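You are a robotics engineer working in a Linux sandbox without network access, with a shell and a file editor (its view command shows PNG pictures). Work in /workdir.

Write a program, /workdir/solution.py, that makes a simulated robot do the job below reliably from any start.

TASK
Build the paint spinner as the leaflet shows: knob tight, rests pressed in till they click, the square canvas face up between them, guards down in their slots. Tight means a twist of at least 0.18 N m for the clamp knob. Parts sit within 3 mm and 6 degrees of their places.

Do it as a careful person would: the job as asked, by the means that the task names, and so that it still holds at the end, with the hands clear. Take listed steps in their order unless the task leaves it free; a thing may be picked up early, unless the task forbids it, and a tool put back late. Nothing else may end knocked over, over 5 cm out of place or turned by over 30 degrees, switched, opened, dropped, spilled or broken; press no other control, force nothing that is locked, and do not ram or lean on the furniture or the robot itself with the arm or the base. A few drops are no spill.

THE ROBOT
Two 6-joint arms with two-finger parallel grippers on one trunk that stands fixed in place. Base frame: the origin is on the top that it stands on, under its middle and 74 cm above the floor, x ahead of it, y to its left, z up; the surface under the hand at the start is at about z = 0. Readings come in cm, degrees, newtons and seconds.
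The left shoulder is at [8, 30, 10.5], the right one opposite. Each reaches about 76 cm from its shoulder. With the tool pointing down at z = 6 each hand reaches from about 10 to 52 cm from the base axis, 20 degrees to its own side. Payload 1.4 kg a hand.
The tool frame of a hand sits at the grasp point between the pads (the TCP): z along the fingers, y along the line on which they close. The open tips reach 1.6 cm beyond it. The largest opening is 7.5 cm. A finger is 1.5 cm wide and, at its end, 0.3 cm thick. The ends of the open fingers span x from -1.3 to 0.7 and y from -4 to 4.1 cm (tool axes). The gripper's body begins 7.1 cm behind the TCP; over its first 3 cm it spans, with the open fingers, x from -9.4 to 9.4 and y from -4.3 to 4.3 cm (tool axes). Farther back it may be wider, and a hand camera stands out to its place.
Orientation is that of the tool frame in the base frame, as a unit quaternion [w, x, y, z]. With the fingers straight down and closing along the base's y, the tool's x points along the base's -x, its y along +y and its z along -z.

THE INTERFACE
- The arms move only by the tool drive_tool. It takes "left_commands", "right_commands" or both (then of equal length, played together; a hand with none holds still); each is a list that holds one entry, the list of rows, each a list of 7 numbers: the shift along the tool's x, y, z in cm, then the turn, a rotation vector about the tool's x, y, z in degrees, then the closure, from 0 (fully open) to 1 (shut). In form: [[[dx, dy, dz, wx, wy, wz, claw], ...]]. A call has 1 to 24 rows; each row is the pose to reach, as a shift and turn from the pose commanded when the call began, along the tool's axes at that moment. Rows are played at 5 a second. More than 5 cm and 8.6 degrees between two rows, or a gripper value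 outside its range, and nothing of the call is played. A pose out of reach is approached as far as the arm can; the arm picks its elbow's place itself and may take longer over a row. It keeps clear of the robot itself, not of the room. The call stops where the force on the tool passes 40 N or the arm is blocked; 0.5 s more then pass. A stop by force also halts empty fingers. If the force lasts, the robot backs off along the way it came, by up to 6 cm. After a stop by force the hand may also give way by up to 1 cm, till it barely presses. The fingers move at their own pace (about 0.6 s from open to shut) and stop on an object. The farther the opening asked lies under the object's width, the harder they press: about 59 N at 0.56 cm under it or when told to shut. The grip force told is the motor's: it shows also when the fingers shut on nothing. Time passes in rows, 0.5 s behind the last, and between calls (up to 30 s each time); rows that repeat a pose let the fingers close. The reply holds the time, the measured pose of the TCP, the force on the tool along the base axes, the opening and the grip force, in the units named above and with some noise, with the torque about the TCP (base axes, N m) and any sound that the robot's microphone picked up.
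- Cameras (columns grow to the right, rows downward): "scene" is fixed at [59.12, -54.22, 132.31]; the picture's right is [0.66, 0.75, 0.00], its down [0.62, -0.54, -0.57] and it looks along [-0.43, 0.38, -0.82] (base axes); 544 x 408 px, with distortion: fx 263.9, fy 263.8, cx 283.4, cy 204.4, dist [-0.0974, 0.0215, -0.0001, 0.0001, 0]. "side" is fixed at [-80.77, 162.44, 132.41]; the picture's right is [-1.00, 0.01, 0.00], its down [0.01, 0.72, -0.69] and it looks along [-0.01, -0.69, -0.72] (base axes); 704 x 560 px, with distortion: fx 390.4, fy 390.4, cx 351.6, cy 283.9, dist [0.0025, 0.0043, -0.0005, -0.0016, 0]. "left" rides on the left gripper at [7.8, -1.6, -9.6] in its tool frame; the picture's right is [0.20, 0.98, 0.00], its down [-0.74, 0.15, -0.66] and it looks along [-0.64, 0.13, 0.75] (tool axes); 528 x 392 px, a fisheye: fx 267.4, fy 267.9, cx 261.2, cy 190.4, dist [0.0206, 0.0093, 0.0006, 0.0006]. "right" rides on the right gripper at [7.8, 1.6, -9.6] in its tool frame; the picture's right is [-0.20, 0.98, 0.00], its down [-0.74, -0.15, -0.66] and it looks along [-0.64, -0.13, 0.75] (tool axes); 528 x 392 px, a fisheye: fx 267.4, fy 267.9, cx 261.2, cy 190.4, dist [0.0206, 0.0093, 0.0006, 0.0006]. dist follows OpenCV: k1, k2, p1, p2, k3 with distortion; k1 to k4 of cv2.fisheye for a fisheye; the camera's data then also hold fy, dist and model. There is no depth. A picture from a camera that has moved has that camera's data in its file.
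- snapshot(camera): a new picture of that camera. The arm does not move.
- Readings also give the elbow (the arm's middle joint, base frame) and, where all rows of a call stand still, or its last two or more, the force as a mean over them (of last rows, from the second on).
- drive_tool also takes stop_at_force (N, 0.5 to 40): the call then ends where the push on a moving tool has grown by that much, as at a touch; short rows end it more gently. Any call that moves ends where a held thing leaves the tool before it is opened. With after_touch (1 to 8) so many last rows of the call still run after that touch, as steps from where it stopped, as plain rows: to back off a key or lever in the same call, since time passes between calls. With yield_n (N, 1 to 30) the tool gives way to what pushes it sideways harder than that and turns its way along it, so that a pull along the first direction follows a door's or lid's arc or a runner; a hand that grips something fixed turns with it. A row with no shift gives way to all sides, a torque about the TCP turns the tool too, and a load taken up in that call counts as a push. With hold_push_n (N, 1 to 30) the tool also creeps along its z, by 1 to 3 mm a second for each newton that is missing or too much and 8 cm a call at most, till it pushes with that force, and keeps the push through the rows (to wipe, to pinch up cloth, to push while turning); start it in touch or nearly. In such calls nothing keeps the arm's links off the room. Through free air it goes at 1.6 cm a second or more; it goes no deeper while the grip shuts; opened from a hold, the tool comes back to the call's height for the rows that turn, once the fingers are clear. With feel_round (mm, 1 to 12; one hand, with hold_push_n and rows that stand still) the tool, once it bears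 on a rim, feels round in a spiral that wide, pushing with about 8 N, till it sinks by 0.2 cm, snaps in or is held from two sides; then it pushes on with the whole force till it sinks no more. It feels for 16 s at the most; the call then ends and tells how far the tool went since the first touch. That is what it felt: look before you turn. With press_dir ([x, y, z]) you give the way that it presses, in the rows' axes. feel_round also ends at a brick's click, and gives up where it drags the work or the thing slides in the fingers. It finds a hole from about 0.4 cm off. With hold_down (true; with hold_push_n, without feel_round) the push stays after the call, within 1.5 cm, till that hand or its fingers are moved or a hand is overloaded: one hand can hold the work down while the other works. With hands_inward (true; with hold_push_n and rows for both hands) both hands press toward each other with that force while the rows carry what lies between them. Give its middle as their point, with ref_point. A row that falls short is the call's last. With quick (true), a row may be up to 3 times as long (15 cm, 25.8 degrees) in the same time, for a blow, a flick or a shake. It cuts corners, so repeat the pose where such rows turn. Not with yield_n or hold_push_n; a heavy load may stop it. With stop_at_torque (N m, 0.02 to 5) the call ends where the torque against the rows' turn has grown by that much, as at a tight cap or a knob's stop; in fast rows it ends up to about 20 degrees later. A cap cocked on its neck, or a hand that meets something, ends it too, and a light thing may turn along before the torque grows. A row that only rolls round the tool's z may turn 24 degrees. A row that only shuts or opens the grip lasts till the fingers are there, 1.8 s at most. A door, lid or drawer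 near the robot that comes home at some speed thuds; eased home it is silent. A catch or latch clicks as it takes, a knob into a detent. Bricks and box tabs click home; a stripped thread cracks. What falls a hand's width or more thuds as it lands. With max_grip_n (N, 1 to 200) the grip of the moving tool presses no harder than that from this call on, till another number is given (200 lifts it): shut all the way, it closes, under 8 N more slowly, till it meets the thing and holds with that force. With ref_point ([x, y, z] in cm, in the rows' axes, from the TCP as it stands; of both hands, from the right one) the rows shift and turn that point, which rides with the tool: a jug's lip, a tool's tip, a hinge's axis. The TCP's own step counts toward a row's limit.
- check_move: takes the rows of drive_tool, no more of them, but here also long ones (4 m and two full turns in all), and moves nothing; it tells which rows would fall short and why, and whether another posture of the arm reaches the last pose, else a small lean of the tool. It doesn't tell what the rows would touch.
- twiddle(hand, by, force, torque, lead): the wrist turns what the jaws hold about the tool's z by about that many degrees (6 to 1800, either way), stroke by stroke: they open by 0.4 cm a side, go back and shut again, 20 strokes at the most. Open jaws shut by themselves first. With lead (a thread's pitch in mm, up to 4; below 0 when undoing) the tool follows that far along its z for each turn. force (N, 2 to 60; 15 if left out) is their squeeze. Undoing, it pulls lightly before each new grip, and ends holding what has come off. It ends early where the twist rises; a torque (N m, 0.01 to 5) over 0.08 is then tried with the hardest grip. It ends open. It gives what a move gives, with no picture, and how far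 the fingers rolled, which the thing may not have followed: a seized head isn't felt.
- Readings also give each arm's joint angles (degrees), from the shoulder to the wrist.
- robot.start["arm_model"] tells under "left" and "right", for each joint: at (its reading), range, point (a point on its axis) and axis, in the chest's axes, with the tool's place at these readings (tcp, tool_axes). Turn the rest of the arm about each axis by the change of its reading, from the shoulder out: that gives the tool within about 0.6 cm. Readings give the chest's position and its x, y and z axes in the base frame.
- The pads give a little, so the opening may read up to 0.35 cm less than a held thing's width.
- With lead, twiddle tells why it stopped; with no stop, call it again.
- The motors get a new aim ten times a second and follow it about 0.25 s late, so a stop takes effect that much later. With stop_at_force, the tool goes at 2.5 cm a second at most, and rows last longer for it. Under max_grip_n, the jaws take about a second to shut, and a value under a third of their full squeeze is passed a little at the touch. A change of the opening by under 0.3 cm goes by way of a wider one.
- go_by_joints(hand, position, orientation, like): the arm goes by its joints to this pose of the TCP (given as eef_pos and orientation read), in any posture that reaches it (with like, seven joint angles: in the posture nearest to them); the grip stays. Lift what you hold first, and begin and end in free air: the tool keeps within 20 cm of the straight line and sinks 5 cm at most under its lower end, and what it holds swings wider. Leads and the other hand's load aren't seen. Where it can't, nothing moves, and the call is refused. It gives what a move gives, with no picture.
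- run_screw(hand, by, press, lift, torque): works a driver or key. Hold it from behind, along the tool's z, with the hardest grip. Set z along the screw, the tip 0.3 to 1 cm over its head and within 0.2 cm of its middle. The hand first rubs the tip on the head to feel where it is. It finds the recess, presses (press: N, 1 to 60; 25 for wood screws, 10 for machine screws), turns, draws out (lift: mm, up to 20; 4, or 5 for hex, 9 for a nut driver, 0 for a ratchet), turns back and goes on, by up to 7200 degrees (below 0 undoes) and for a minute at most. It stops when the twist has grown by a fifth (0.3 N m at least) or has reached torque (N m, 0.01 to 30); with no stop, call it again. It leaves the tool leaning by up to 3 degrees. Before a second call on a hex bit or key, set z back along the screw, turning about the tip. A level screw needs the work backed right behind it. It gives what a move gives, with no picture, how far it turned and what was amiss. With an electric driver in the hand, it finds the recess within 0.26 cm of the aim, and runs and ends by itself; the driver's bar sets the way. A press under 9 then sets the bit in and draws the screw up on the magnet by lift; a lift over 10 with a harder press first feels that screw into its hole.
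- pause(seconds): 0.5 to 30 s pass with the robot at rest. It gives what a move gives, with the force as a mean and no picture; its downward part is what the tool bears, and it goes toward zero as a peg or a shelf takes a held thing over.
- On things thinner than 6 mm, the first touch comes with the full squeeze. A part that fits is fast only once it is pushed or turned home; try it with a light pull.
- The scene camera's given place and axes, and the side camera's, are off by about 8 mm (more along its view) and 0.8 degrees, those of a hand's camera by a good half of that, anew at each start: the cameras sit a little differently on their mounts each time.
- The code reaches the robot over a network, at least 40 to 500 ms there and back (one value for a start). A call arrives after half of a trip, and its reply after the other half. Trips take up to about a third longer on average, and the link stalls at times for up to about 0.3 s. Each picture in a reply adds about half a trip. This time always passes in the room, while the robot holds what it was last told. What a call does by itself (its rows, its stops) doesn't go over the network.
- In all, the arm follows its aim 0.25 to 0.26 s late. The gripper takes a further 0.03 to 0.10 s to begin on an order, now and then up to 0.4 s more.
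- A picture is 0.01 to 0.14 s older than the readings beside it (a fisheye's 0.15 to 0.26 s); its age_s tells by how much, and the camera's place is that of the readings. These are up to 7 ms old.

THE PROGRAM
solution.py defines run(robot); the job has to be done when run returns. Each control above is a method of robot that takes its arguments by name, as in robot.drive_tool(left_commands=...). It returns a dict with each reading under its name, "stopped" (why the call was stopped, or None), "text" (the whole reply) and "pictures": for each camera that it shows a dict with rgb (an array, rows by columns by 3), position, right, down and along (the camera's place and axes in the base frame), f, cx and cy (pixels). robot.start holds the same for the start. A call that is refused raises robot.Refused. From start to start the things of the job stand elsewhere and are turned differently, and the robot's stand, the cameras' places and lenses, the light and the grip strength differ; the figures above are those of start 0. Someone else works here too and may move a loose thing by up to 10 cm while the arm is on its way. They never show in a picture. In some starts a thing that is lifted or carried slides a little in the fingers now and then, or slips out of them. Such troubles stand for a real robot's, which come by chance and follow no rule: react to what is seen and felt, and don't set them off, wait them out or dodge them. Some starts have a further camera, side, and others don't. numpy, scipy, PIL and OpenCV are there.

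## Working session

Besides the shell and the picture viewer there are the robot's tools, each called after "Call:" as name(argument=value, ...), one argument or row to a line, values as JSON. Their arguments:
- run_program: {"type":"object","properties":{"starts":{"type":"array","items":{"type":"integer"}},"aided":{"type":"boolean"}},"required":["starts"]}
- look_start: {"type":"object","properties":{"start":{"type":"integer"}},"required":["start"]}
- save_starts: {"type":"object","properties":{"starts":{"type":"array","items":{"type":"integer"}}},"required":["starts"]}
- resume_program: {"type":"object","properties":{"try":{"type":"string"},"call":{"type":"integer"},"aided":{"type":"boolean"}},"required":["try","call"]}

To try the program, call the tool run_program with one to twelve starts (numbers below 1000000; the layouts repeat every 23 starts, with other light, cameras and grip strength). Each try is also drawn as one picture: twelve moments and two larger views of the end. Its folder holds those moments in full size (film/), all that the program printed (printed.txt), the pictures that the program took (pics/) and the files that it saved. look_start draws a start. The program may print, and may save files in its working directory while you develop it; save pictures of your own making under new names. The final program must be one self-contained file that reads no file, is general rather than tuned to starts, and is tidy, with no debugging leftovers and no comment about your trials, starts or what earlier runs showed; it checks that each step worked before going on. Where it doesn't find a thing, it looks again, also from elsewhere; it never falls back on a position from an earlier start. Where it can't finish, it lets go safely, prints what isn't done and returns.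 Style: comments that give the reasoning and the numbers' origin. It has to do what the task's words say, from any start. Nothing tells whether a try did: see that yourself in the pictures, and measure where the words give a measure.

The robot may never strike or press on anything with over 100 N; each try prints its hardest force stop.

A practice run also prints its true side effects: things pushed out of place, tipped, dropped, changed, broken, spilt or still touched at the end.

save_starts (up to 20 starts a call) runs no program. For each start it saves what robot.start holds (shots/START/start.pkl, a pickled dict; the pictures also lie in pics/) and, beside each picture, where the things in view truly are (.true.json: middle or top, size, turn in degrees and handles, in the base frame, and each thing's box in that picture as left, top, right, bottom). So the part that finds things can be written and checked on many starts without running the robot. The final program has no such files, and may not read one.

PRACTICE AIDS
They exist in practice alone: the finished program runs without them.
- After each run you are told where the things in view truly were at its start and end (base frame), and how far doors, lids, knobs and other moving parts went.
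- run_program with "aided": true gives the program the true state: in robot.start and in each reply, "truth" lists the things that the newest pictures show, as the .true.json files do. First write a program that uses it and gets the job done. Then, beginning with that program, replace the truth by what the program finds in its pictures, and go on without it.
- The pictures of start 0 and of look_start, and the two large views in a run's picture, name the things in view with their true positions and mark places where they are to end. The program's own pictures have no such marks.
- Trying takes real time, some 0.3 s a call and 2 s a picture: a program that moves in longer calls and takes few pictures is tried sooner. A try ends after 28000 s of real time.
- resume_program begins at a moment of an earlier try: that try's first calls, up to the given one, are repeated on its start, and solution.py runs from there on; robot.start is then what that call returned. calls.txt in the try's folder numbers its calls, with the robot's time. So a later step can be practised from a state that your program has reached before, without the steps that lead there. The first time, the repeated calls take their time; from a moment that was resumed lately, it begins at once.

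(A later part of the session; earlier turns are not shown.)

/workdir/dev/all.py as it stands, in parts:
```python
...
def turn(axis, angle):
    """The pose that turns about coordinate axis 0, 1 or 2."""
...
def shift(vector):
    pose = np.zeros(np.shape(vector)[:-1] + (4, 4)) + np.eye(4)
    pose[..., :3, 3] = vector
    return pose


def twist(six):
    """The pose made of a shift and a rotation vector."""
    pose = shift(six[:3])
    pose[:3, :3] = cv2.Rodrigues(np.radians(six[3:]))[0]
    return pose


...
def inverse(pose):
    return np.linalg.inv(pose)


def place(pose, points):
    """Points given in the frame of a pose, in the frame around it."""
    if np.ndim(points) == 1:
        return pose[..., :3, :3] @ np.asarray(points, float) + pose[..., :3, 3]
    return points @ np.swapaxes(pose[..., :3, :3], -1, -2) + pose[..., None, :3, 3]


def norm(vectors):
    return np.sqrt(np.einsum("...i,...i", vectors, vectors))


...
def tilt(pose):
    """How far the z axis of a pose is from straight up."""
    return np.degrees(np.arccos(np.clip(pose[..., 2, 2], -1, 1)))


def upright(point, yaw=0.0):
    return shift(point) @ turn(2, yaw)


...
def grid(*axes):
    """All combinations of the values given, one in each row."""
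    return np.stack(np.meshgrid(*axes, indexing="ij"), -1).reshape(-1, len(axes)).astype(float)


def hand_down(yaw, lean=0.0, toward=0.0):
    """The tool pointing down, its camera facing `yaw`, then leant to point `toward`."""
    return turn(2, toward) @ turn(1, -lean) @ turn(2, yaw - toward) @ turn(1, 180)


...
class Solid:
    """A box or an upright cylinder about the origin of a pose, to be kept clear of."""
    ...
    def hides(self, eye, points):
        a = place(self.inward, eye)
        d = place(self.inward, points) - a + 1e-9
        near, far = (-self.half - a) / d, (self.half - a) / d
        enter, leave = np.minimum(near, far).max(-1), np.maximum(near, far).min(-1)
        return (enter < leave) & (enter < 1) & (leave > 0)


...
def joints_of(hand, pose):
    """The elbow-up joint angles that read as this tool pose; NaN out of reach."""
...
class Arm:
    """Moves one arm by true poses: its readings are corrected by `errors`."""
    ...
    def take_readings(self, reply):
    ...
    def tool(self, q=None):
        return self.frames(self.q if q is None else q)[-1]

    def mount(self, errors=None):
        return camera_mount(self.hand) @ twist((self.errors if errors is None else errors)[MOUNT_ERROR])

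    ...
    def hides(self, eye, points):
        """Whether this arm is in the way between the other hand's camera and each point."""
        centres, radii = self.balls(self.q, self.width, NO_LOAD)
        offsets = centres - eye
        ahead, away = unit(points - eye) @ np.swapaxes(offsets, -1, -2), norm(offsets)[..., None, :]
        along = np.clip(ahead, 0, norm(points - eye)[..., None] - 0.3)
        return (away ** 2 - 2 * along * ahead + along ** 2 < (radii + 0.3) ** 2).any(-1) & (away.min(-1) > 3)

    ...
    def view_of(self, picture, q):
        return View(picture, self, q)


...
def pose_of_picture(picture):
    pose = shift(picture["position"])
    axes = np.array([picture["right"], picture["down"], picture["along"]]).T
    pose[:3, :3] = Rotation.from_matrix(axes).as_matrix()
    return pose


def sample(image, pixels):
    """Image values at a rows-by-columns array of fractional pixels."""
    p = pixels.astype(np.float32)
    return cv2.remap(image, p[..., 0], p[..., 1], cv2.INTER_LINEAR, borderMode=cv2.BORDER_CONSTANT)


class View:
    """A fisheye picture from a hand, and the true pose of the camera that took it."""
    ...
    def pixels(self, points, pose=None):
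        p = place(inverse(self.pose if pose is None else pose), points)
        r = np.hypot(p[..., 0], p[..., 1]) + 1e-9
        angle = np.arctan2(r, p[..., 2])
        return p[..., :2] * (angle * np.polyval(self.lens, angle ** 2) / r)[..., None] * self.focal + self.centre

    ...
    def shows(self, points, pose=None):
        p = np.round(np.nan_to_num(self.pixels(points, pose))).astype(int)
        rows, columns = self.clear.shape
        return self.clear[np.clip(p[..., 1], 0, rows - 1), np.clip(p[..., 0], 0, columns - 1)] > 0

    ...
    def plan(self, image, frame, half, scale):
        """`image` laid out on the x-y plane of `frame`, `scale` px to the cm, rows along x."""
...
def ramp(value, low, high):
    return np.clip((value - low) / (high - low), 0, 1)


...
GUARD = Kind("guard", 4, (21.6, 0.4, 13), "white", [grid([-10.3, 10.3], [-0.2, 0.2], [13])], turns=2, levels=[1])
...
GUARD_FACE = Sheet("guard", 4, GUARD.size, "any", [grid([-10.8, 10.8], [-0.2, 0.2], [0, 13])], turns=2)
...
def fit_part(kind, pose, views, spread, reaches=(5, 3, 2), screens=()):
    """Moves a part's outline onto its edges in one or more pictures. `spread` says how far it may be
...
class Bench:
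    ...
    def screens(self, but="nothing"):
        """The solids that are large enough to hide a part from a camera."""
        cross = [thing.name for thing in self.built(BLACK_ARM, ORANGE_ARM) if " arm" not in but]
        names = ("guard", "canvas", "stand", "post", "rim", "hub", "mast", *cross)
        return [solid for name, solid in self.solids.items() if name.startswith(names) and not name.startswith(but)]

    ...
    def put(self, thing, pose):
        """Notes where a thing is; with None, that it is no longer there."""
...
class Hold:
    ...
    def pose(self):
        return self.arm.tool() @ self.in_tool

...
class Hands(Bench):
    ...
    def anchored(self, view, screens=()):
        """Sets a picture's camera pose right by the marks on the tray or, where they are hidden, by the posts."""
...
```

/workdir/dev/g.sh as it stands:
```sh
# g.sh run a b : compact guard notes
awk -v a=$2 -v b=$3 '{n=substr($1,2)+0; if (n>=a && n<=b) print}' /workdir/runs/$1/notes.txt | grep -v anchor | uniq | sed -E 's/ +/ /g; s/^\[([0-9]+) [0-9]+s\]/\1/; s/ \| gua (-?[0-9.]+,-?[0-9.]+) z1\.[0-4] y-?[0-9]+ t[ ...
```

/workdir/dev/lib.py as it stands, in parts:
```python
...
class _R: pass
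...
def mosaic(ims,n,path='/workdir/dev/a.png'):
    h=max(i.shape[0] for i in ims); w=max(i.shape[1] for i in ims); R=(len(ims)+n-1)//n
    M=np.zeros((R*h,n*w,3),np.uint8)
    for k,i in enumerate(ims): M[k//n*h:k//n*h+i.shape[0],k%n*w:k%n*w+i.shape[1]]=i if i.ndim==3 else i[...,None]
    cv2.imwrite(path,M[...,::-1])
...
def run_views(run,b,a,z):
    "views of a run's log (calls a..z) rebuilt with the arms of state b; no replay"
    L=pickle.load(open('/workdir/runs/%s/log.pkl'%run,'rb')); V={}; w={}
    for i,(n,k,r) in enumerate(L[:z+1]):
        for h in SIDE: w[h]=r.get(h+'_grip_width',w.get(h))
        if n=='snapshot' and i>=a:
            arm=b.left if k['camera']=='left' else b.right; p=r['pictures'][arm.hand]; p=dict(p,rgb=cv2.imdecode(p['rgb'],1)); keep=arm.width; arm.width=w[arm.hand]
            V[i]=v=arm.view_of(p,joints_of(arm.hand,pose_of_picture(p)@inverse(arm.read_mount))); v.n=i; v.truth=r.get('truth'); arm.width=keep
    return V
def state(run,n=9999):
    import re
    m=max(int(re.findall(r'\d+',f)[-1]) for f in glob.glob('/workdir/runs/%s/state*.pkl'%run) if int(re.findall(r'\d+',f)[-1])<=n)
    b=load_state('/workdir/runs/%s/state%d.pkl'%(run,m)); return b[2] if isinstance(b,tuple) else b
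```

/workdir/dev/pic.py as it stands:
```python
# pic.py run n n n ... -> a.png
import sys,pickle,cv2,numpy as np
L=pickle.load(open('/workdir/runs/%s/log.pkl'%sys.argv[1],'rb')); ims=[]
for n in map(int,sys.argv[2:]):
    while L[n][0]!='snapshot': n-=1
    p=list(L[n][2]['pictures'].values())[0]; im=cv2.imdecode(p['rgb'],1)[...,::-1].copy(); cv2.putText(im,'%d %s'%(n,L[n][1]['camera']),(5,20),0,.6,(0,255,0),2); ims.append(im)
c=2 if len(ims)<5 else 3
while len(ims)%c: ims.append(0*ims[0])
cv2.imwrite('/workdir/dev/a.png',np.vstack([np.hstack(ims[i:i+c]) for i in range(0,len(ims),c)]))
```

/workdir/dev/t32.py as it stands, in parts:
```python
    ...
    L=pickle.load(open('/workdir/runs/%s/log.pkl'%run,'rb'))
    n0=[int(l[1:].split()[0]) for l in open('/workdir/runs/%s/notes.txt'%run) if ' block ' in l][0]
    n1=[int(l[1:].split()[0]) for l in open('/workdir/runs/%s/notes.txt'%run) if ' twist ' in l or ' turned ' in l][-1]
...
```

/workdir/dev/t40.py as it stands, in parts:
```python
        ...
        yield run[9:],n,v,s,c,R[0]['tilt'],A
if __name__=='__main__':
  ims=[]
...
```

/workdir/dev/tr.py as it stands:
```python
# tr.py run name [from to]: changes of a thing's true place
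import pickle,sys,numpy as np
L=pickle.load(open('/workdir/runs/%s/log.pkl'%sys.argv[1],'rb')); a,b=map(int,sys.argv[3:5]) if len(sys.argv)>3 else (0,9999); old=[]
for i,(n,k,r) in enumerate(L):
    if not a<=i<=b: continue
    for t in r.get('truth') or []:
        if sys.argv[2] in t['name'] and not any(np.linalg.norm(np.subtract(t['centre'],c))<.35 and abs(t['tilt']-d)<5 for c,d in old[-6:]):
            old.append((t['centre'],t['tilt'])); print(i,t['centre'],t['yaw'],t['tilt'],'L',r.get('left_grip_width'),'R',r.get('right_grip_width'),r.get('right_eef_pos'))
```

```bash
cd /workdir/dev && grep "== guard\|TROUBLE\|done guard\|done canvas\|BASE MOVED" ../runs/028_start137/notes.txt | cut -c1-160; sh g.sh 028_start137 690 795 | head -60
```

```text
[619 1374s] CHECKPOINT done canvas
[619 1374s] == guard 101 left 0.33 [ 0.5   0.   -0.87] [-0.43  0.   12.06] 2.6 (-11.80 0.00 1.30 t0.0 y-90.0)
[656 1462s] CHECKPOINT done guard 1
[656 1462s] == guard 100 left 0.5 [ 0.5   0.   -0.87] [-2.03  0.   12.06] 2.6 (0.00 11.80 1.30 t0.0 y-0.0)
[691 1532s] CHECKPOINT done guard 2
[691 1532s] == guard 102 left 2.51 [ 0.91  0.   -0.41] [-3.48  0.   11.55] 2.6 (11.80 0.00 1.30 t0.0 y-90.0)
[759 1664s] TROUBLE OutOfReach("a straight move leaves the left arm's reach") 
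[784 1736s] == guard 103 left 2.6 [ 0.91  0.   -0.41] [-3.48  0.   11.55] 2.6 (11.80 0.00 1.30 t0.0 y-90.0)
[793 1757s] TROUBLE Lost('stopped in row 10 (left hand): the held thing left the tool; the commanded pose is now the measured one') 
[822 1822s] == guard 143 left 5.0 [ 0.91  0.   -0.41] [-3.48  0.   11.55] 2.6 (11.80 0.00 1.30 t0.0 y-90.0)
[930 2041s] TROUBLE Trouble('the guard does not go into its slots') 
[959 2108s] == guard 151 left 2.5 [ 0.91  0.   -0.41] [-3.48  0.   11.55] 2.6 (11.80 0.00 1.30 t0.0 y-90.0)
[961 2117s] TROUBLE Lost('the guard is no longer where it was') 
691 confirm guard 100 0.58 (0.02 11.71 1.23 t0.3 y-0.1)
691 CHECKPOINT done guard 2
691 guards (4, 5, 2, 1) (0, 2, 3, 1) 4
691 == guard 102 left 2.51 [ 0.91 0. -0.41] [-3.48 0. 11.55] 2.6 (11.80 0.00 1.30 t0.0 y-90.0)
693 sight guard 0.51 [-0.99 -0.04 -0.05]
698 sight guard 0.6 [-0.62 -0.27 0.06]
701 sight guard 0.6 [-0.4 0.09 -0.03]
702 gripped 0.34 [-0.16 0. 0.4 -0. -0.06 0. ]
708 held guard 0.42 [ 2.36 -0.42 0.19 -0.03 0.41 -0.06] (11.55 -2.18 10.23 t1.0 y-89.3) | gua 11.9,-1.8 z10.1 y-89 t1
713 held guard 0.4 [ 2.57 0.15 -0.36 -0.07 4.1 1.46] (11.91 -2.48 8.26 t4.0 y-88.8) | gua 12.2,0.5 z8.6 y-90 t0
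718 slide 5.55 (11.70 -0.57 7.88 t1.5 y-90.2) F3,0,8 | gua 12.1,3.4 z7.4 y-91 t3
718 lag [0.75 1.3 ] F3,0,8 
719 lag [0.67 1.5 ] F4,-1,6 
722 held guard 0.37 [ 4.42 -0.7 0.22 -0.74 0.55 0.69] (10.79 -4.63 9.97 t0.7 y-89.7) | gua 11.8,3.7 z9.5 y-92 t1
728 held guard 0.31 [-0.52 0.49 -0.32 0.4 1.61 0.76] (12.12 0.62 7.81 t2.3 y-89.1)
731 slide 5.55 (11.49 -0.52 8.15 t1.6 y-90.6) F3,2,9 | gua 12.5,7.8 z7.1 y-93 t4
731 lag [0.97 1.63] F3,2,9 
732 lag [-0.44 -0.73] F7,0,1
733 slide 4.75 (12.19 0.29 5.66 t0.6 y-89.5) F7,-1,1
733 lag [-0.32 -0.46] F7,-1,1
735 held guard 0.32 [-0.28 0.18 -0.28 -0.2 0.68 0.01] (12.38 0.61 5.72 t0.9 y-89.5)
736 lag [-0.33 -0.52] F6,-1,0
738 held guard 0.35 [ 4.97 -0.09 1.53 -0.39 -9.05 0.11] (12.29 -5.12 5.39 t8.6 y-89.4)
743 held guard 0.32 [-4.92 -0.19 -1.69 1.15 8.78 -0.08] (11.54 -0.22 10.84 t0.9 y-89.7) | gua 12.5,8.0 z11.5 y-92 t2
748 held guard 0.37 [-2.43 -0.79 -0.17 0.08 -3.5 0.07] (11.28 2.38 8.25 t3.4 y-90.0)
753 slide 5.55 (11.42 0.09 6.56 t1.0 y-89.7) F5,0,0 | gua 13.5,5.4 z7.8 y-93 t1
753 lag [-0.28 -0.29] F5,0,0 
754 slide 4.75 (11.38 0.06 5.65 t1.0 y-89.7) F4,-1,0 | gua 13.5,5.4 z6.9 y-93 t1
754 lag [-0.39 -0.4 ] F4,-1,0 
756 held guard 0.27 [-0.32 -0.02 0.25 -1.74 -0.51 2.03] (11.76 0.18 6.07 t2.6 y-87.6) | gua 13.5,5.4 z6.9 y-93 t1
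757 lag [0.12 0.31] F-3,1,-1 
759 held guard 0.32 [ 3.15 -0.12 -0. -0.66 3.66 -0.03] (11.08 -3.18 4.50 t3.3 y-90.3) | gua 13.2,5.0 z5.6 y-95 t2
759 TROUBLE OutOfReach("a straight move leaves the left arm's reach") 
784 guard 0.99
784 guards (4, 2, 1) (0, 2, 1) 1
784 == guard 103 left 2.6 [ 0.91 0. -0.41] [-3.48 0. 11.55] 2.6 (11.80 0.00 1.30 t0.0 y-90.0)
787 sight guard 0.35 [-0.07 0.77 -0.05]
789 sight guard 0.44 [ 0.27 -0.3 -0.11]
791 sight guard 0.41 [-0.1 0.05 -0.11]
792 gripped 0.34 [-0.14 0. 0. 0. 0.1 0. ]
793 stopped: stopped in row 10 (left hand): the held thing left the tool; the commanded pose is now the measured one
793 TROUBLE Lost('stopped in row 10 (left hand): the held thing left the tool; the commanded pose is now the measured one') 
```

```bash
cd /workdir/dev && python3 pic.py 028_start137 693 701 707 708 712 713; grep -A3 -B3 "^\[70[78] " ../runs/028_start137/notes.txt | grep anchor | cut -c1-150;  python3 tr.py 028_start137 guard 691 713 | cut -c1-200 | head -30
```

```text
[707 1571s] anchor posts left 0 0.0
[708 1571s] anchor right 4 [ 0.04 -0.19  0.17]
[712 1579s] anchor posts left 0.07 0.84
[713 1579s] anchor right 4 [ 0.04 -0.21  0.14]
691 [40.5, 22.4, 7.5] -25.0 0 L None R None None
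691 [38.0, 2.9, 7.8] 0.0 0 L None R None None
691 [26.3, -8.7, 7.8] -90.0 0 L None R None None
691 [35.4, 11.6, 7.5] -25.0 0 L None R None None
703 [35.0, 11.4, 12.3] -25.0 3 L 0.34 R 0.47 [25.97, -14.62, 21.64]
704 [38.7, 2.0, 59.6] -82.0 68 L 0.34 R 0.47 [25.98, -14.62, 21.65]
705 [49.9, -10.5, 16.9] -89.0 1 L 0.34 R 0.47 [25.98, -14.62, 21.65]
706 [40.5, 22.3, 7.5] -24.0 0 L 0.34 R 0.47 [36.9, -15.18, 20.14]
706 [38.0, 2.9, 7.8] 0.0 0 L 0.34 R 0.47 [36.9, -15.18, 20.14]
706 [26.3, -8.7, 7.8] -90.0 0 L 0.34 R 0.47 [36.9, -15.18, 20.14]
709 [50.4, -8.3, 15.0] -90.0 0 L 0.34 R 0.47 [36.92, -15.18, 20.16]
710 [50.2, -8.2, 14.6] -90.0 1 L 0.34 R 0.47 [36.92, -15.17, 20.16]
```

View /workdir/dev/a.png

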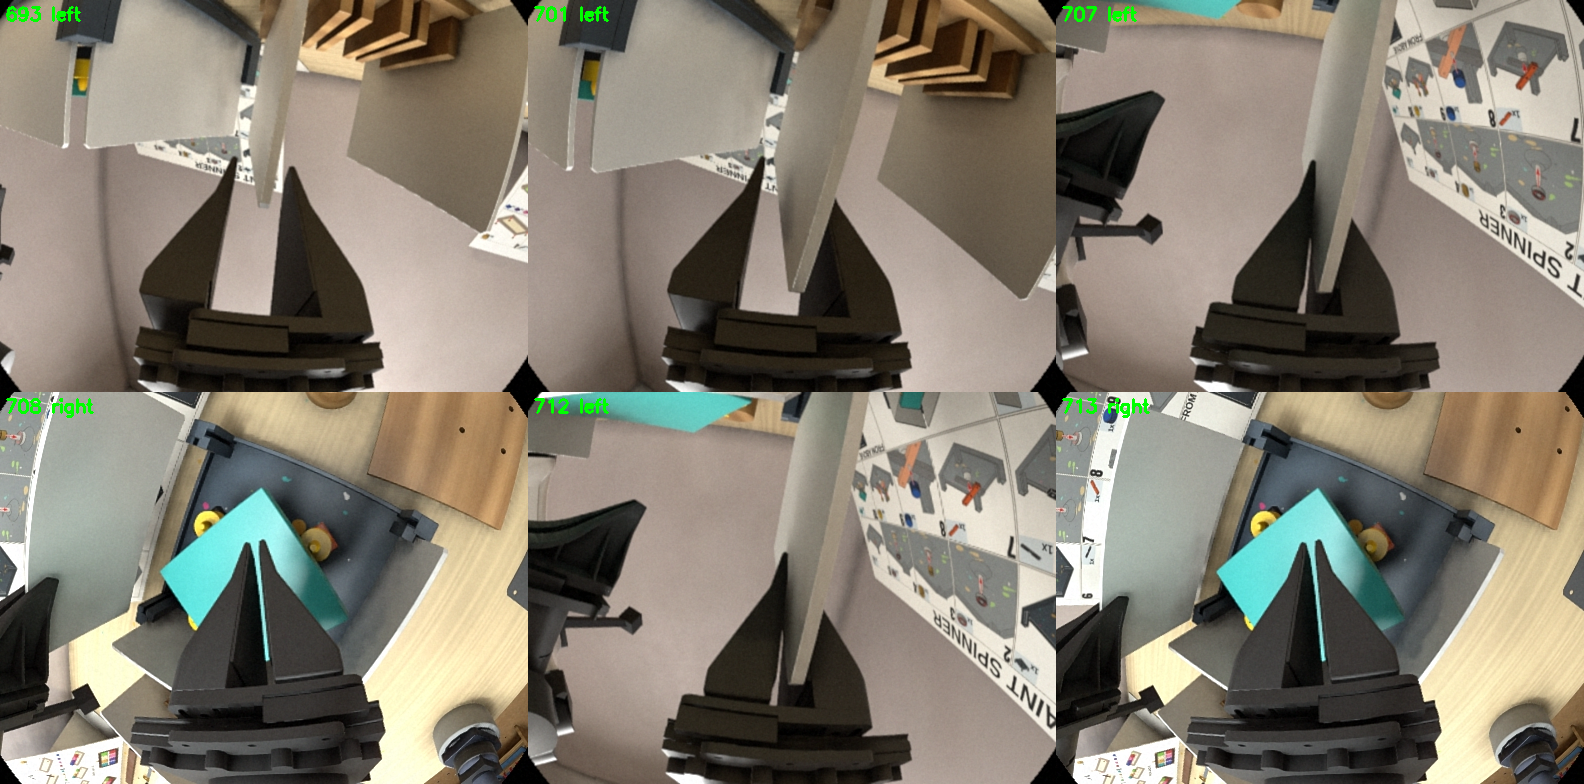

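```bash
cd /workdir/dev && cat grab.py; cat harness.py | head -90; sed -n '/^class View/,/^def /p' src/30_view.py
```

```text
# grab.py run...: saves every sight/held/refit fit of a run (views + start pose + truth) to dev/fits/run.pkl for offline tuning
import sys; exec(open('/workdir/dev/rp.py').read())
import os,inspect; os.makedirs('/workdir/dev/fits',exist_ok=True)
import replay as R
for run in sys.argv[1:]:
    OUT=[]; B=[]
    def patch(G):
        G['_NOTES']=io.StringIO(); H=G['Hands']
        def pack(v): return dict(png=cv2.imencode('.png',v.rgb)[1],hand=v.arm.hand,q=v.q,width=v.width,pose=v.pose.copy(),doubt=v.doubt,errors=v.arm.errors,cast=v.arm.colour_cast,focal=v.focal,centre=v.centre,lens=v.lens)
        def wrapf(name):
            f0=G[name]
            def f(kind,pose,views,*a):
                r=f0(kind,pose,views,*a); fr=sys._getframe(1); who=fr.f_code.co_name
                if who in ('sight_loose','sight_held','refit','fit_built'):
                    b=fr.f_locals['self']; sc=a[1] if name=='best_of' else a[2]; pose=pose[0] if name=='best_of' else pose
                    OUT.append(dict(run=run,n=G['REC'].n,who=who,kind=[k for k,v in G.items() if v is kind][0],pose=pose,views=[pack(v) for v in views],args=a[:2],result=r,base=b.base,
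                        truth=G['REC'].last_truth,tbase=G['REC'].truth.get('spinner base',[None])[-1],tool=fr.f_locals['hold'].arm.tool() if 'hold' in fr.f_locals else None,
                        screens=[(s.pose,s.half,s.is_round) if hasattr(s,'half') else (s.hand,s.q,s.width,s.errors) for s in sc]))
                return r
            G[name]=f
        wrapf('fit_part'); wrapf('best_of')
    path='/workdir/runs/'+run
    try: R.replay(path,patch=patch,upto=len(pickle.load(open(path+'/log.pkl','rb')))-2)
    except Exception as e: print('exc',repr(e)[:80])
    pickle.dump(OUT,open('/workdir/dev/fits/%s.pkl'%run,'wb')); print(run,len(OUT),OUT and OUT[-1]['n'])

# ======================= development harness (not in the final program)
import pickle as _pk, time as _tm, traceback as _tb
np.set_printoptions(precision=2, suppress=True, linewidth=170)
class Rec:
    def __init__(s, robot):
        s._r = robot; s.start = robot.start; s.Refused = robot.Refused; s.log = []; s.truth = {}; s.time = 0; s.n = s.n0 = 0; s.last_truth = []; s.real = {}; s.limit = 1e9
        s._note('start', {}, robot.start)
    def _note(s, n, k, r):
        s.time = r.get('time', s.time)
        if r.get('truth'):
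            s.last_truth = r['truth']
            for t in r['truth']:
                L = s.truth.setdefault(t['name'], [])
                L[:] = [u for u in L if norm(np.subtract(u['centre'], t['centre'])) > 1.5] + [t]
        c = dict(r); c['pictures'] = {h: dict(p, rgb=cv2.imencode('.png', p['rgb'])[1]) for h, p in r.get('pictures', {}).items()}
        s.log.append((n, k, c))
    def __getattr__(s, n):
        def f(**k):
            t = _tm.time(); s.n += 1
            if s.time > s.limit: s.n -= 1; raise TimeoutError('dev time limit')
            try: r = getattr(s._r, n)(**k)
            except s._r.Refused as e:
                s.log.append((n, k, {'refused': str(e)})); raise
            s.real[n] = s.real.get(n, 0) + _tm.time() - t
            s._note(n, k, r)
            if r.get('stopped'): note('stopped:', r['stopped'][:150])
            for l in r.get('text', '').split('\n'):
                if n != 'snapshot' and not l.startswith(('time', 'left_', 'right_', 'chest', 'head', 'stopped', 'left joints', 'right joints', 'hardest', 'stops so')): note('text:', l[:300])
            return r
        return f
REC = None
def note(*a): print('[%d %.0fs]' % (REC.n, REC.time) if REC else '', *[round(float(x), 2) if isinstance(x, (float, np.floating)) else x for x in a], file=_NOTES, flush=True)
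import sys as _sys
_NOTES = _sys.stdout
class _P(_pk.Pickler):
    def persistent_id(s, o):
        if isinstance(o, Rec): return 'REC'
        if isinstance(o, Kind): return [k for k, v in globals().items() if v is o][0]
        if isinstance(o, type) and globals().get(o.__name__) is o: return o.__name__
class _U(_pk.Unpickler):
    def persistent_load(s, n): return globals()[n]
def checkpoint(label, b, *more):
    note('CHECKPOINT', label)
    if hasattr(type(REC._r), 'is_replay'): return
    keep = b.views, b.sightings; b.views, b.sightings = [], {a: [] for a in b.arms}
    _P(open('state%d.pkl' % REC.n, 'wb')).dump((REC.n, REC.truth, b, more)); b.views, b.sightings = keep
def restore(path):
    REC.n, REC.truth, b, more = _U(open('/workdir/runs/%s/state%d.pkl' % path, 'rb')).load(); REC.n0 = REC.n
    return (b, *more)
TN={'bearing':'ball bearing','spacer':'brass spacer','hub':'spinner hub','black arm':'black spinner arm','orange arm':'orange spinner arm','knob':'clamp knob','rest':'canvas rest','canvas':'square canvas','guard':'splash guard'}
def tell(*kinds):
    if 'spinner base' not in REC.truth: return ''
    tb=REC.truth['spinner base'][-1]; B=inverse(upright([*tb['centre'][:2],0],tb['yaw']+90)); out=''
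    for kind in kinds:
      for t in REC.last_truth:
        p=place(B,np.array(t['centre']))
        if t['name']==TN[kind.name] and norm(p[:2])<15: out+=' | %s %.1f,%.1f z%s y%d t%d'%(kind.name[:3],*p[:2],t['foot_top_z'][0],wrap(t['yaw']-tb['yaw']-90),t['tilt'])
    return out
def rel(b,P): return '(%.2f %.2f %.2f t%.1f y%.1f)'%(*untwist(inverse(b.base)@P)[:3],tilt(P),heading((inverse(b.base)@P)[:3,0]))
def sense(arm): return 'F%d,%d,%d M%.2f w%.2f'%(*arm.force.round(0),arm.reply[arm.hand+'_wrist_torque'][2],arm.width)
_run = run
def run(robot):
    global REC, _NOTES
    live = not hasattr(type(robot), 'is_replay')
    if live: _NOTES = open('notes.txt', 'w')
    REC = Rec(robot); t = _tm.time(); c = _tm.process_time()
    try: _run(REC)
    except Exception:
        if not live: raise
        print(_tb.format_exc().splitlines()[-1][-100:]); note(_tb.format_exc())
    note('real', round(_tm.time() - t), 'cpu', round(_tm.process_time() - c), {k: round(v) for k, v in REC.real.items()})
    if live: _pk.dump(REC.log, open('log.pkl', 'wb'))
_LAY=[[38.9, -19.0, -84.0], [34.5, -14.0, -90.0], [35.8, -28.0, -88.0], [37.9, -5.6, -90.0], [39.9, -9.5, -92.0], [38.4, 0.1, -90.0], [39.5, -3.9, -92.0], [39.6, -20.1, -87.0], [40.1, -9.7, -92.0], [39.0, 1.2, -93.0], [39.5, 1.0, -90.0], [38.5, -27.7, -91.0], [39.7, 0.1, -93.0], [39.5, -19.0, -90.0], [38.7, -27.9, -91.0], [39.5, -9.0, -90.0], [39.5, -29.0, -90.0], [39.5, -9.0, -90.0], [39.5, -14.0, -90.0], [37.4, -12.7, -90.0], [39.0, -8.8, -89.0], [39.7, -19.1, -89.0], [38.0, -8.7, -90.0]]
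def layout():
    t=[t for t in REC.start["truth"] if t["name"]=="spinner base"][0]; return int(norm(np.array(_LAY)-(t["centre"][:2]+[t["yaw"]])).argmin())
class View:
    """A fisheye picture from a hand, and the true pose of the camera that took it."""

    def __init__(self, picture, arm, q):
        self.rgb, self.arm, self.q, self.width = picture["rgb"], arm, q, arm.width
        self.focal = np.array([picture["f"], picture["fy"]])
        self.centre = np.array([picture["cx"], picture["cy"]])
        self.lens = np.r_[np.array(picture["dist"])[::-1], 1]
        self.smooth = cv2.GaussianBlur(self.rgb.astype(np.uint16) * 64, (0, 0), 0.6)
        self.update_pose()

    def update_pose(self):
        self.pose = self.arm.tool(self.q) @ self.arm.mount()
        self.clear = self.clear_of_hand(self.width)
        # How far (cm) the camera may be from that pose: what the calibration leaves.
        self.doubt = 0.15

    @property
    def eye(self):
        return self.pose[:3, 3]

    def pixels(self, points, pose=None):
        p = place(inverse(self.pose if pose is None else pose), points)
        r = np.hypot(p[..., 0], p[..., 1]) + 1e-9
        angle = np.arctan2(r, p[..., 2])
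        return p[..., :2] * (angle * np.polyval(self.lens, angle ** 2) / r)[..., None] * self.focal + self.centre

    def rays(self, pixels):
        m = (np.asarray(pixels, float) - self.centre) / self.focal
        angle = bent = norm(m) + 1e-9
        for _ in range(5):
            angle = bent / np.polyval(self.lens, angle ** 2)
        local = np.concatenate([m * (np.sin(angle) / bent)[..., None], np.cos(angle)[..., None]], -1)
        return local @ self.pose[:3, :3].T

    def at_height(self, pixels, z):
        rays = self.rays(pixels)
        return self.eye + rays * ((z - self.eye[2]) / np.minimum(rays[..., 2], -0.02))[..., None]

    def clear_of_hand(self, opening):
        """1 where the picture shows neither its black corners nor the hand itself."""
        clear = np.zeros(self.rgb.shape[:2], np.uint8)
        cv2.circle(clear, tuple(int(c) for c in self.centre), int(1.1 * self.focal[0]), 1, -1)
        mount, y = self.arm.mount(), opening / 2
        # Cross-sections of a finger: z, x of its back edge, thickness.
        cuts = [(1.6, -0.75, 0.33), (-1.25, -3.1, 0.8), (-5.2, -6.5, 2.6), (-7.3, -7, 2.6)]
        shapes = [np.array([(x, s * (y + t), z) for z, back, thick in pair
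                            for x, t in ((0.58, 0), (0.58, thick), (back, 0), (back, 0.3))])
                  for s in (-1, 1) for pair in zip(cuts, cuts[1:])]
        shapes.append(grid([0.6, -3], np.linspace(-5, 5, 9), [-6.3, -12]))
        for corners in shapes:
            hull = cv2.convexHull(np.round(self.pixels(corners, mount)).astype(np.int32))
            cv2.fillConvexPoly(clear, hull, 0)
        return cv2.erode(clear, np.ones((5, 5), np.uint8), borderValue=0)

    def shows(self, points, pose=None):
        p = np.round(np.nan_to_num(self.pixels(points, pose))).astype(int)
        rows, columns = self.clear.shape
        return self.clear[np.clip(p[..., 1], 0, rows - 1), np.clip(p[..., 0], 0, columns - 1)] > 0

    def likeness(self, tint, colours):
        logs = np.log(colours + 8)
        r, b = (logs[..., k] - logs[..., 1] - cast for k, cast in zip((0, 2), self.arm.colour_cast))
        return TINTS[tint](r, b, colours[..., 1])

    def plan(self, image, frame, half, scale):
        """`image` laid out on the x-y plane of `frame`, `scale` px to the cm, rows along x."""
        axis = np.arange(-half, half, 1 / scale)
        coarse = np.linspace(axis[0], axis[-1], 41)
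        pixels = self.pixels(place(frame, grid(coarse, coarse, [0]))).reshape(41, 41, 2).astype(np.float32)
        index = grid(*[np.linspace(0, 40, len(axis))] * 2).T.reshape(2, len(axis), -1)
        pixels = np.stack([ndimage.map_coordinates(pixels[..., k], index, order=1) for k in (0, 1)], -1)
        return sample(image, pixels), sample(self.clear, pixels) > 0


# ------------------------------------------------------------- calibration

# The straight edges of the right hand's fingers that its camera sees in outline, triangulated
# from pictures at several openings: two ends (tool frame, fingers shut), which finger, and on
# which side (in y) the air is. The left hand is the mirror image.
FINGER_EDGES = [
    ((0.57, -0.38, 1.00), (0.60, -0.75, -1.25), -1, -1), ((0.60, -0.75, -1.25), (0.57, -2.34, -4.97), -1, -1),
    ((0.57, -2.34, -4.97), (0.40, -2.51, -7.15), -1, -1), ((0.51, 0.40, 1.06), (0.54, 0.79, -1.21), 1, 1),
    ((0.54, 0.79, -1.21), (0.55, 2.58, -5.50), 1, 1), ((0.55, 2.58, -5.50), (0.49, 2.58, -6.45), 1, 1),
    ((0.51, -0.06, 1.60), (-0.71, 0.02, 1.34), -1, 1), ((-0.71, 0.02, 1.34), (-5.34, -0.25, -3.86), -1, 1),
    ((0.51, 0.06, 1.60), (-0.71, -0.02, 1.34), 1, -1), ((-0.71, -0.02, 1.34), (-5.34, 0.25, -3.86), 1, -1)]

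# The spinner base in its own frame (origin on the bench under the pin), measured from pictures.
TRAY_Z, SEAT_Z, PIN_TOP = 1.3, 2.5, 5.5
BASE_HALF, POST_INNER, POST_TOP, SLOT_AT = 12.79, 10.14, 7.45, 11.8
# The paint marks printed on its tray, as the leaflet also shows them: x, y and area.
MARKS = np.array([
    (10.87, -3.58, 0.59), (8.62, 1.97, 1.09), (8.74, -1.47, 0.10), (8.13, -4.33, 0.10), (5.69, 7.01, 1.16),
    (6.40, -5.43, 0.42), (6.51, -2.91, 0.12), (4.54, 0.23, 0.42), (3.85, -1.03, 0.13), (3.02, 5.37, 0.11),
    (3.01, -5.80, 0.12), (2.74, -10.31, 0.41), (0.15, 6.36, 1.05), (-0.84, -5.93, 2.39), (-2.79, 4.98, 0.25),
    (-2.92, -7.05, 0.24), (-4.21, -11.41, 0.42), (-4.85, -9.70, 0.17), (-7.57, -5.16, 0.09),
    (-9.11, 4.47, 0.12), (-11.51, 7.20, 0.52)])
MARK_POINTS = np.c_[MARKS[:, :2], np.full(len(MARKS), TRAY_Z)]


def measure_fingers(view):
```

```bash
cd /workdir/dev && mkdir -p gfits && cat > t51.py <<'E'
# collects held-guard sightings (per hold) from runs -> gfits/run.pkl
exec(open('lib.py').read())
import re,os,io,contextlib
def nums(s): return np.array([float(x) for x in re.findall(r'-?\d+\.?\d*(?:e-?\d+)?',s)])
def note(*a): pass
for run in sys.argv[1:]:
    N=open('/workdir/runs/%s/notes.txt'%run).read().split('\n')
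    if not any(' held guard' in l for l in N) or not os.path.exists('/workdir/runs/%s/log.pkl'%run): continue
    L=pickle.load(open('/workdir/runs/%s/log.pkl'%run,'rb')); OUT=[]; cur=None
    for l in N:
        if not l.startswith('['): continue
        n=int(l.split()[0][1:])
        if ' == ' in l: cur=None
        if '== guard' in l:
            try: b=state(run,n)
            except Exception as e: print(run,'no state',repr(e)[:60]); break
            name=' '.join(l.split()[3:5]); hand=l.split()[5]; z,p=[nums(s) for s in re.findall(r'\[([^\]]*)\]',l)[1:3]]
            lean=np.degrees(np.arctan2(z[0],-z[2])); H=shift(p)@hand_down(0,round(lean/6)*6)
            assert norm(H[:3,2]-z)<.03,(H,z)
            for t in b.things:
                if t.name==name: b.put(t,None)
            cur=dict(run=run,n=n,hand=hand,holding=H,looks=[]); 
        if cur and ' gripped ' in l and 'cross' not in l:
            cur['in_tool']=inverse(cur['holding']@twist(nums(l.split('gripped')[1])[1:])); OUT.append(cur)
        if cur and ' held guard' in l:
            V=[]; truth=[]; tb=None
            for i in range(n+1):
                r=L[i][2]
                if 'left_joint angles' in r and i<n-1: last=r
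                for t in r.get('truth') or []:
                    if t['name']=='spinner base': tb=t
            for a in b.arms: a.take_readings(last)
            for i in (n-1,n):
                nm,k,r=L[i]; assert nm=='snapshot'
                arm=b.left if k['camera']=='left' else b.right; p=r['pictures'][arm.hand]; png=p['rgb']; p=dict(p,rgb=cv2.imdecode(png,1))
                q=joints_of(arm.hand,pose_of_picture(p)@inverse(arm.read_mount)); v=arm.view_of(p,(q+arm.q)/2 if np.abs(q-arm.q).max()<.5 else q); raw=v.pose
                hold=Solid(getattr(b,cur['hand']).tool()@cur['in_tool']@shift(GUARD.middle),GUARD.size/2+.1)
                v=b.anchored(v,[hold]); truth+=r.get('truth') or []
                V.append(dict(png=png,hand=arm.hand,q=v.q,width=v.width,pose=v.pose.copy(),raw=raw,doubt=v.doubt,errors=arm.errors,cast=arm.colour_cast,focal=v.focal,centre=v.centre,lens=v.lens))
            W=b.base@inverse(upright([*tb['centre'][:2],0],tb['yaw']+90)); tip=getattr(b,cur['hand']).tool()@cur['in_tool']
            T=[(place(W,np.array(t['centre'])),t['tilt']) for t in truth+(last.get('truth') or []) if t['name']=='splash guard']
            T=min(T,key=lambda t:norm(t[0]-place(tip,GUARD.middle))) if T else None
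            if T and norm(T[0]-place(tip,GUARD.middle))>7: T=None
            cur['looks'].append(dict(n=n,views=V,base=b.base,true=T,screens=[(s.pose,s.half,s.is_round) for s in b.screens()],old=nums(l.split('held guard')[1].split('|')[0])))
    pickle.dump(OUT,open('gfits/%s.pkl'%run,'wb')); print(run,len(OUT),sum(len(c['looks']) for c in OUT),flush=True)
E
(python3 t51.py $(cd ../runs; ls -d 028_* 024_*) > /tmp/a.txt 2>&1 &) ; python3 t51.py $(cd ../runs; ls -d 025_* 023_*) 2>&1 | tail -22; sleep 20; tail -12 /tmp/a.txt
```

```text
023_start31 3 18
023_start39 4 17
023_start41 3 18
023_start48 4 19
023_start53 4 17
023_start56 3 18
025_start102 4 16
025_start104 4 16
025_start107 4 28
025_start92 2 12
025_start99 2 4
024_start70 4 18
028_start116 4 25
028_start117 4 20
028_start118 4 18
028_start120 4 12
028_start123 2 41
028_start126 4 41
```

```bash
cd /workdir/dev && sleep 30; tail -3 /tmp/a.txt; cat >> lib.py <<'E'
def gfits(pat='*'):
    "held-guard holds; c['looks'] entries get views/screens by load_look"
    for f in sorted(glob.glob('/workdir/dev/gfits/%s.pkl'%pat)):
        yield from pickle.load(open(f,'rb'))
_ST=None
def load_look(c,k):
    global _ST
    if _ST is None: _ST=_R(); _ST.start=pickle.load(open('/workdir/shots/3/start.pkl','rb'))
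    V=[]
    for d in k['views']:
        a=Arm(_ST,d['hand'],{}); a.q,a.width,a.errors,a.colour_cast=d['q'],d['width'],d['errors'],d['cast']
        v=View(dict(rgb=cv2.imdecode(d['png'],1),f=d['focal'][0],fy=d['focal'][1],cx=d['centre'][0],cy=d['centre'][1],dist=d['lens'][3::-1]),a,d['q']); v.pose,v.doubt=d['pose'],d['doubt']; V.append(v)
    return V,[Solid(*s) for s in k['screens']]+[V[0].arm]
E
cat > t52.py <<'E'
exec(open('lib.py').read())
ims=[]
for c in gfits('028*'):
    if not c['looks']: continue
    k=c['looks'][0]; V,S=load_look(c,k); a=V[0].arm; P=V[0].pose@inverse(a.mount())@c['in_tool']
    xs,zs=np.arange(-15,15,1/6),np.arange(17,-5,-1/6); pts=place(P,grid(xs,[0],zs)).reshape(len(xs),len(zs),3).swapaxes(0,1)
    for v in V[1:]:
        im=sample(v.rgb,v.pixels(pts)).copy(); ok=v.shows(pts)&~np.any([s.hides(v.eye,pts.reshape(-1,3)).reshape(pts.shape[:2]) for s in S],0)
        im[~ok]=im[~ok]*[.5,.5,1]; cv2.putText(im,'%s %d %.2f'%(c['run'][9:],k['n'],k['old'][0]),(2,10),0,.4,(0,255,0),1); ims.append(im)
mosaic(ims,8)
E
python3 t52.py
```

```text
028_start126 4 41
028_start135 7 37
028_start137 5 31
```

View /workdir/dev/a.png

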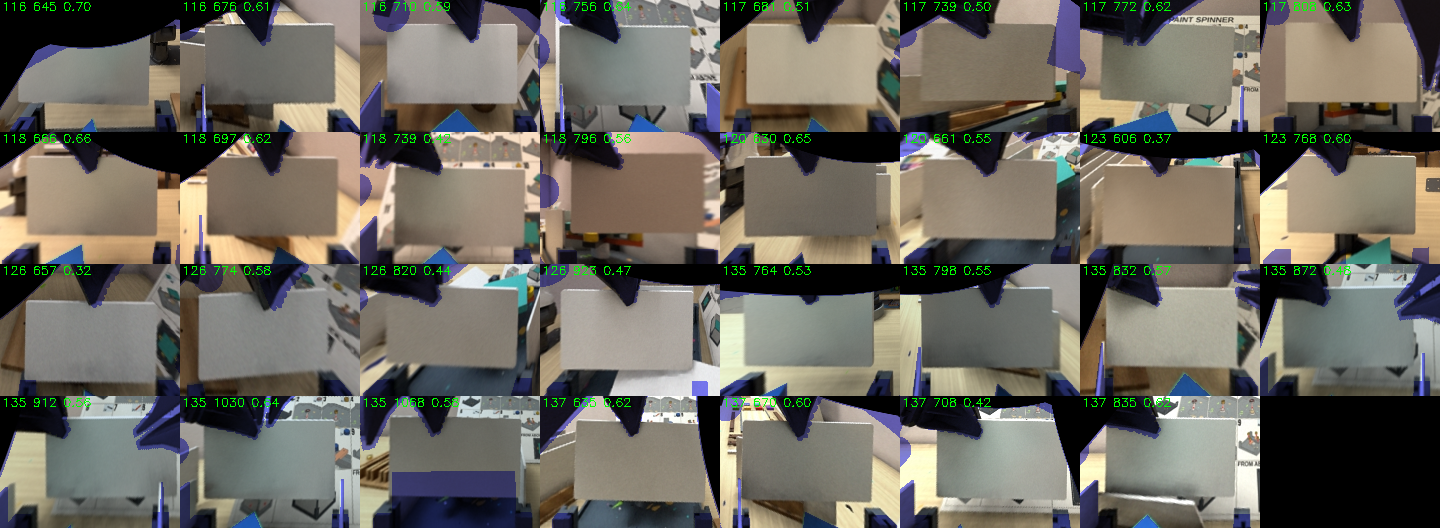

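```bash
cd /workdir/dev && cat > t53.py <<'E'
exec(open('lib.py').read())
import os
def seek_guard(pose, view, screens, dbg=None):
    frame, scale = pose @ shift(GUARD.middle) @ turn(0, 90), 5
    axis = np.arange(-17, 17, 1 / scale)
    points = grid(axis, axis, [0])
    colours, shown = view.plan(view.smooth, frame, 17, scale)
    shown &= ~np.any([screen.hides(view.eye, place(frame, points)) for screen in screens], 0).reshape(shown.shape)
    logs = np.log(colours / 64 + 20)
    edges = [ramp(norm(ndimage.gaussian_filter(logs, [*blur, 0], [*order, 0])), A, B) * ndimage.binary_erosion(shown, iterations=2)
             for blur, order in (((0.8, 3), (1, 0)), ((3, 0.8), (0, 1)))]
    if dbg is not None: dbg+=[(colours/64*(.5+.5*shown[...,None])).astype(np.uint8),(np.dstack(edges+[0*shown])*255).astype(np.uint8)]
    swings, merits = np.arange(-15, 16, 1.5), []
    for swing in swings:
        out = (np.abs(place(turn(2, -swing), points))[:, :2] - GUARD.size[::2] / 2).T.reshape(2, *shown.shape)
        inside = out.max(0) < -0.7
        stencils = [ramp(np.abs(here), 0.45, 0.1) * (other < -0.5) - C * inside for here, other in (out, out[::-1])]
        merits.append(sum(cv2.filter2D(edge, -1, stencil, borderType=cv2.BORDER_CONSTANT) for edge, stencil in zip(edges, stencils)).ravel()
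                      - D * (norm(points) + abs(swing) / 5) - 1e4 * (norm(points) > 5))
    i, j = np.unravel_index(np.argmax(merits), np.shape(merits))
    return frame @ shift(points[j]) @ turn(2, swings[i]) @ inverse(frame) @ pose, merits[i][j]
A,B,C,D=map(float,os.environ.get('P','0.01 0.04 0.3 6').split())
if __name__=='__main__':
  E=[]; ims=[]
  for pat in sys.argv[1:]:
   for c in gfits(pat):
    cam=None; out=[]
    for k in c['looks']:
        V,S=load_look(c,k); a=V[0].arm
        if cam is None: cam=inverse(a.mount())@c['in_tool']
        dbg=[]; t0=time.time(); start,m=seek_guard(V[0].pose@cam,V[1],S,dbg); t1=time.time()-t0
        pose,score=fit_part(GUARD_FACE,start,V,[0.4,0.25,0.4,0.7,2,0.7],(8,5,3,2),S)
        cam=inverse(V[0].pose)@pose
        if k['true'] is None: continue
        e=(place(pose,GUARD.middle)-k['true'][0])@pose[:3,:3]; E.append(e)
        bad=abs(e[0])>.45 or abs(e[1])>.45 or abs(e[2])>.6
        if bad:
            out.append('%d m%d s%.2f %s t%d/%d'%(k['n'],m,score,e.round(1),tilt(pose),k['true'][1]))
            for d in dbg: d=np.ascontiguousarray(d.swapaxes(0,1)[::-1]); cv2.putText(d,'%s %d'%(c['run'][9:],k['n']),(2,10),0,.4,(255,255,255),1); ims.append(d)
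    if out: print(c['run'],c['n'],len(c['looks']),' | '.join(out[:3]),len(out),flush=True)
  E=np.abs(E); print(len(E),np.percentile(E,[50,90,97],axis=0).T.round(2).tolist(),t1); mosaic(ims[:48],8)
E
(python3 t53.py '02[345]*' > /tmp/a.txt 2>&1 &); python3 t53.py '028*'; cat /tmp/a.txt
```

```text
028_start116 695 7 736 m38 s0.46 [1.2 0.1 0.1] t0/0 1
028_start116 743 10 770 m-176 s0.31 [-0.3 -0.5  0.5] t2/2 | 803 m6 s0.33 [-0.4 -0.4  1.7] t11/1 2
028_start123 752 22 768 m483 s0.60 [ 5.9 -2.6  0.2] t0/1 | 774 m460 s0.55 [ 6.  -2.7  0.2] t0/1 | 779 m102 s0.61 [ 6.  -2.7  0.1] t0/0 4
028_start126 638 15 728 m10 s0.26 [-0.7  0.1 -1.1] t5/21 | 743 m-78 s0.27 [-0.  -0.1 -1. ] t9/7 2
028_start126 760 6 774 m556 s0.42 [ 0.5 -0.5 -0.6] t0/1 1
028_start126 907 12 954 m410 s0.38 [-0.8 -0.1  0.2] t3/2 | 969 m395 s0.41 [-0.6  0.5  0.1] t2/2 2
028_start135 899 13 945 m465 s0.42 [ 0.2 -0.5  0.3] t0/2 1
028_start137 691 10 743 m354 s0.54 [ 0.6 -0.4 -0.3] t2/2 | 759 m-4 s0.40 [ 0.5 -0.2  0.1] t2/2 2
028_start137 822 13 841 m88 s0.38 [ 0.2 -0.5  2.2] t3/5 | 850 m10 s0.28 [ 0.3 -0.7  2.7] t8/6 | 856 m-77 s0.33 [ 0.4 -0.7  2.1] t4/6 9
191 [[0.11, 0.35, 1.36], [0.12, 0.42, 0.79], [0.13, 0.41, 1.28]] 0.283369779586792
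023_start31 78 12 131 m383 s0.49 [-1.4 -0.3  0. ] t0/2 1
023_start41 156 12 202 m-43 s0.26 [-0.8 -0.3 -1. ] t5/9 | 226 m516 s0.32 [0.1 0.2 0.7] t34/33 2
023_start48 120 7 157 m111 s0.18 [ 2.6  0.3 -0.3] t36/36 | 177 m45 s0.49 [2.8 0.  1. ] t2/21 2
023_start48 191 4 233 m35 s0.33 [ 4.  -0.1 -0.1] t19/13 1
023_start48 247 5 283 m55 s0.32 [-2.   0.   0.9] t8/4 | 290 m63 s0.50 [-1.2 -1.6 -0. ] t3/3 2
023_start53 173 12 191 m32 s0.27 [6.1 0.2 3.3] t4/1 | 198 m57 s0.28 [ 6.6 -0.3  4.4] t6/1 | 204 m75 s0.32 [ 6.8 -0.2  4.6] t7/0 12
023_start53 279 2 294 m11 s0.28 [ 7.3 -0.2  2.4] t3/4 | 301 m56 s0.37 [ 6.9 -0.2  5. ] t1/7 2
024_start70 684 4 712 m101 s0.39 [-0.3 -0.2  4.9] t0/2 1
024_start70 719 6 774 m210 s0.48 [-0.3  0.4  0.6] t0/1 1
024_start70 781 4 812 m88 s0.40 [ 1.9 -0.2  0.4] t1/0 1
025_start102 769 4 800 m69 s0.42 [ 4.2  0.1 -0.1] t1/2 1
025_start104 788 4 803 m649 s0.39 [ 0.7 -0.2  0.1] t2/2 | 822 m493 s0.50 [ 0.5 -0.1 -0.1] t0/1 2
025_start92 810 8 833 m630 s0.33 [ 0.6 -0.3  0.2] t6/6 | 840 m740 s0.40 [ 0.6 -0.2  0.1] t0/1 | 850 m739 s0.33 [ 0.6 -0.2  0.1] t1/1 7
201 [[0.12, 1.99, 7.81], [0.12, 0.27, 0.49], [0.13, 0.56, 5.92]] 0.410062313079834
```

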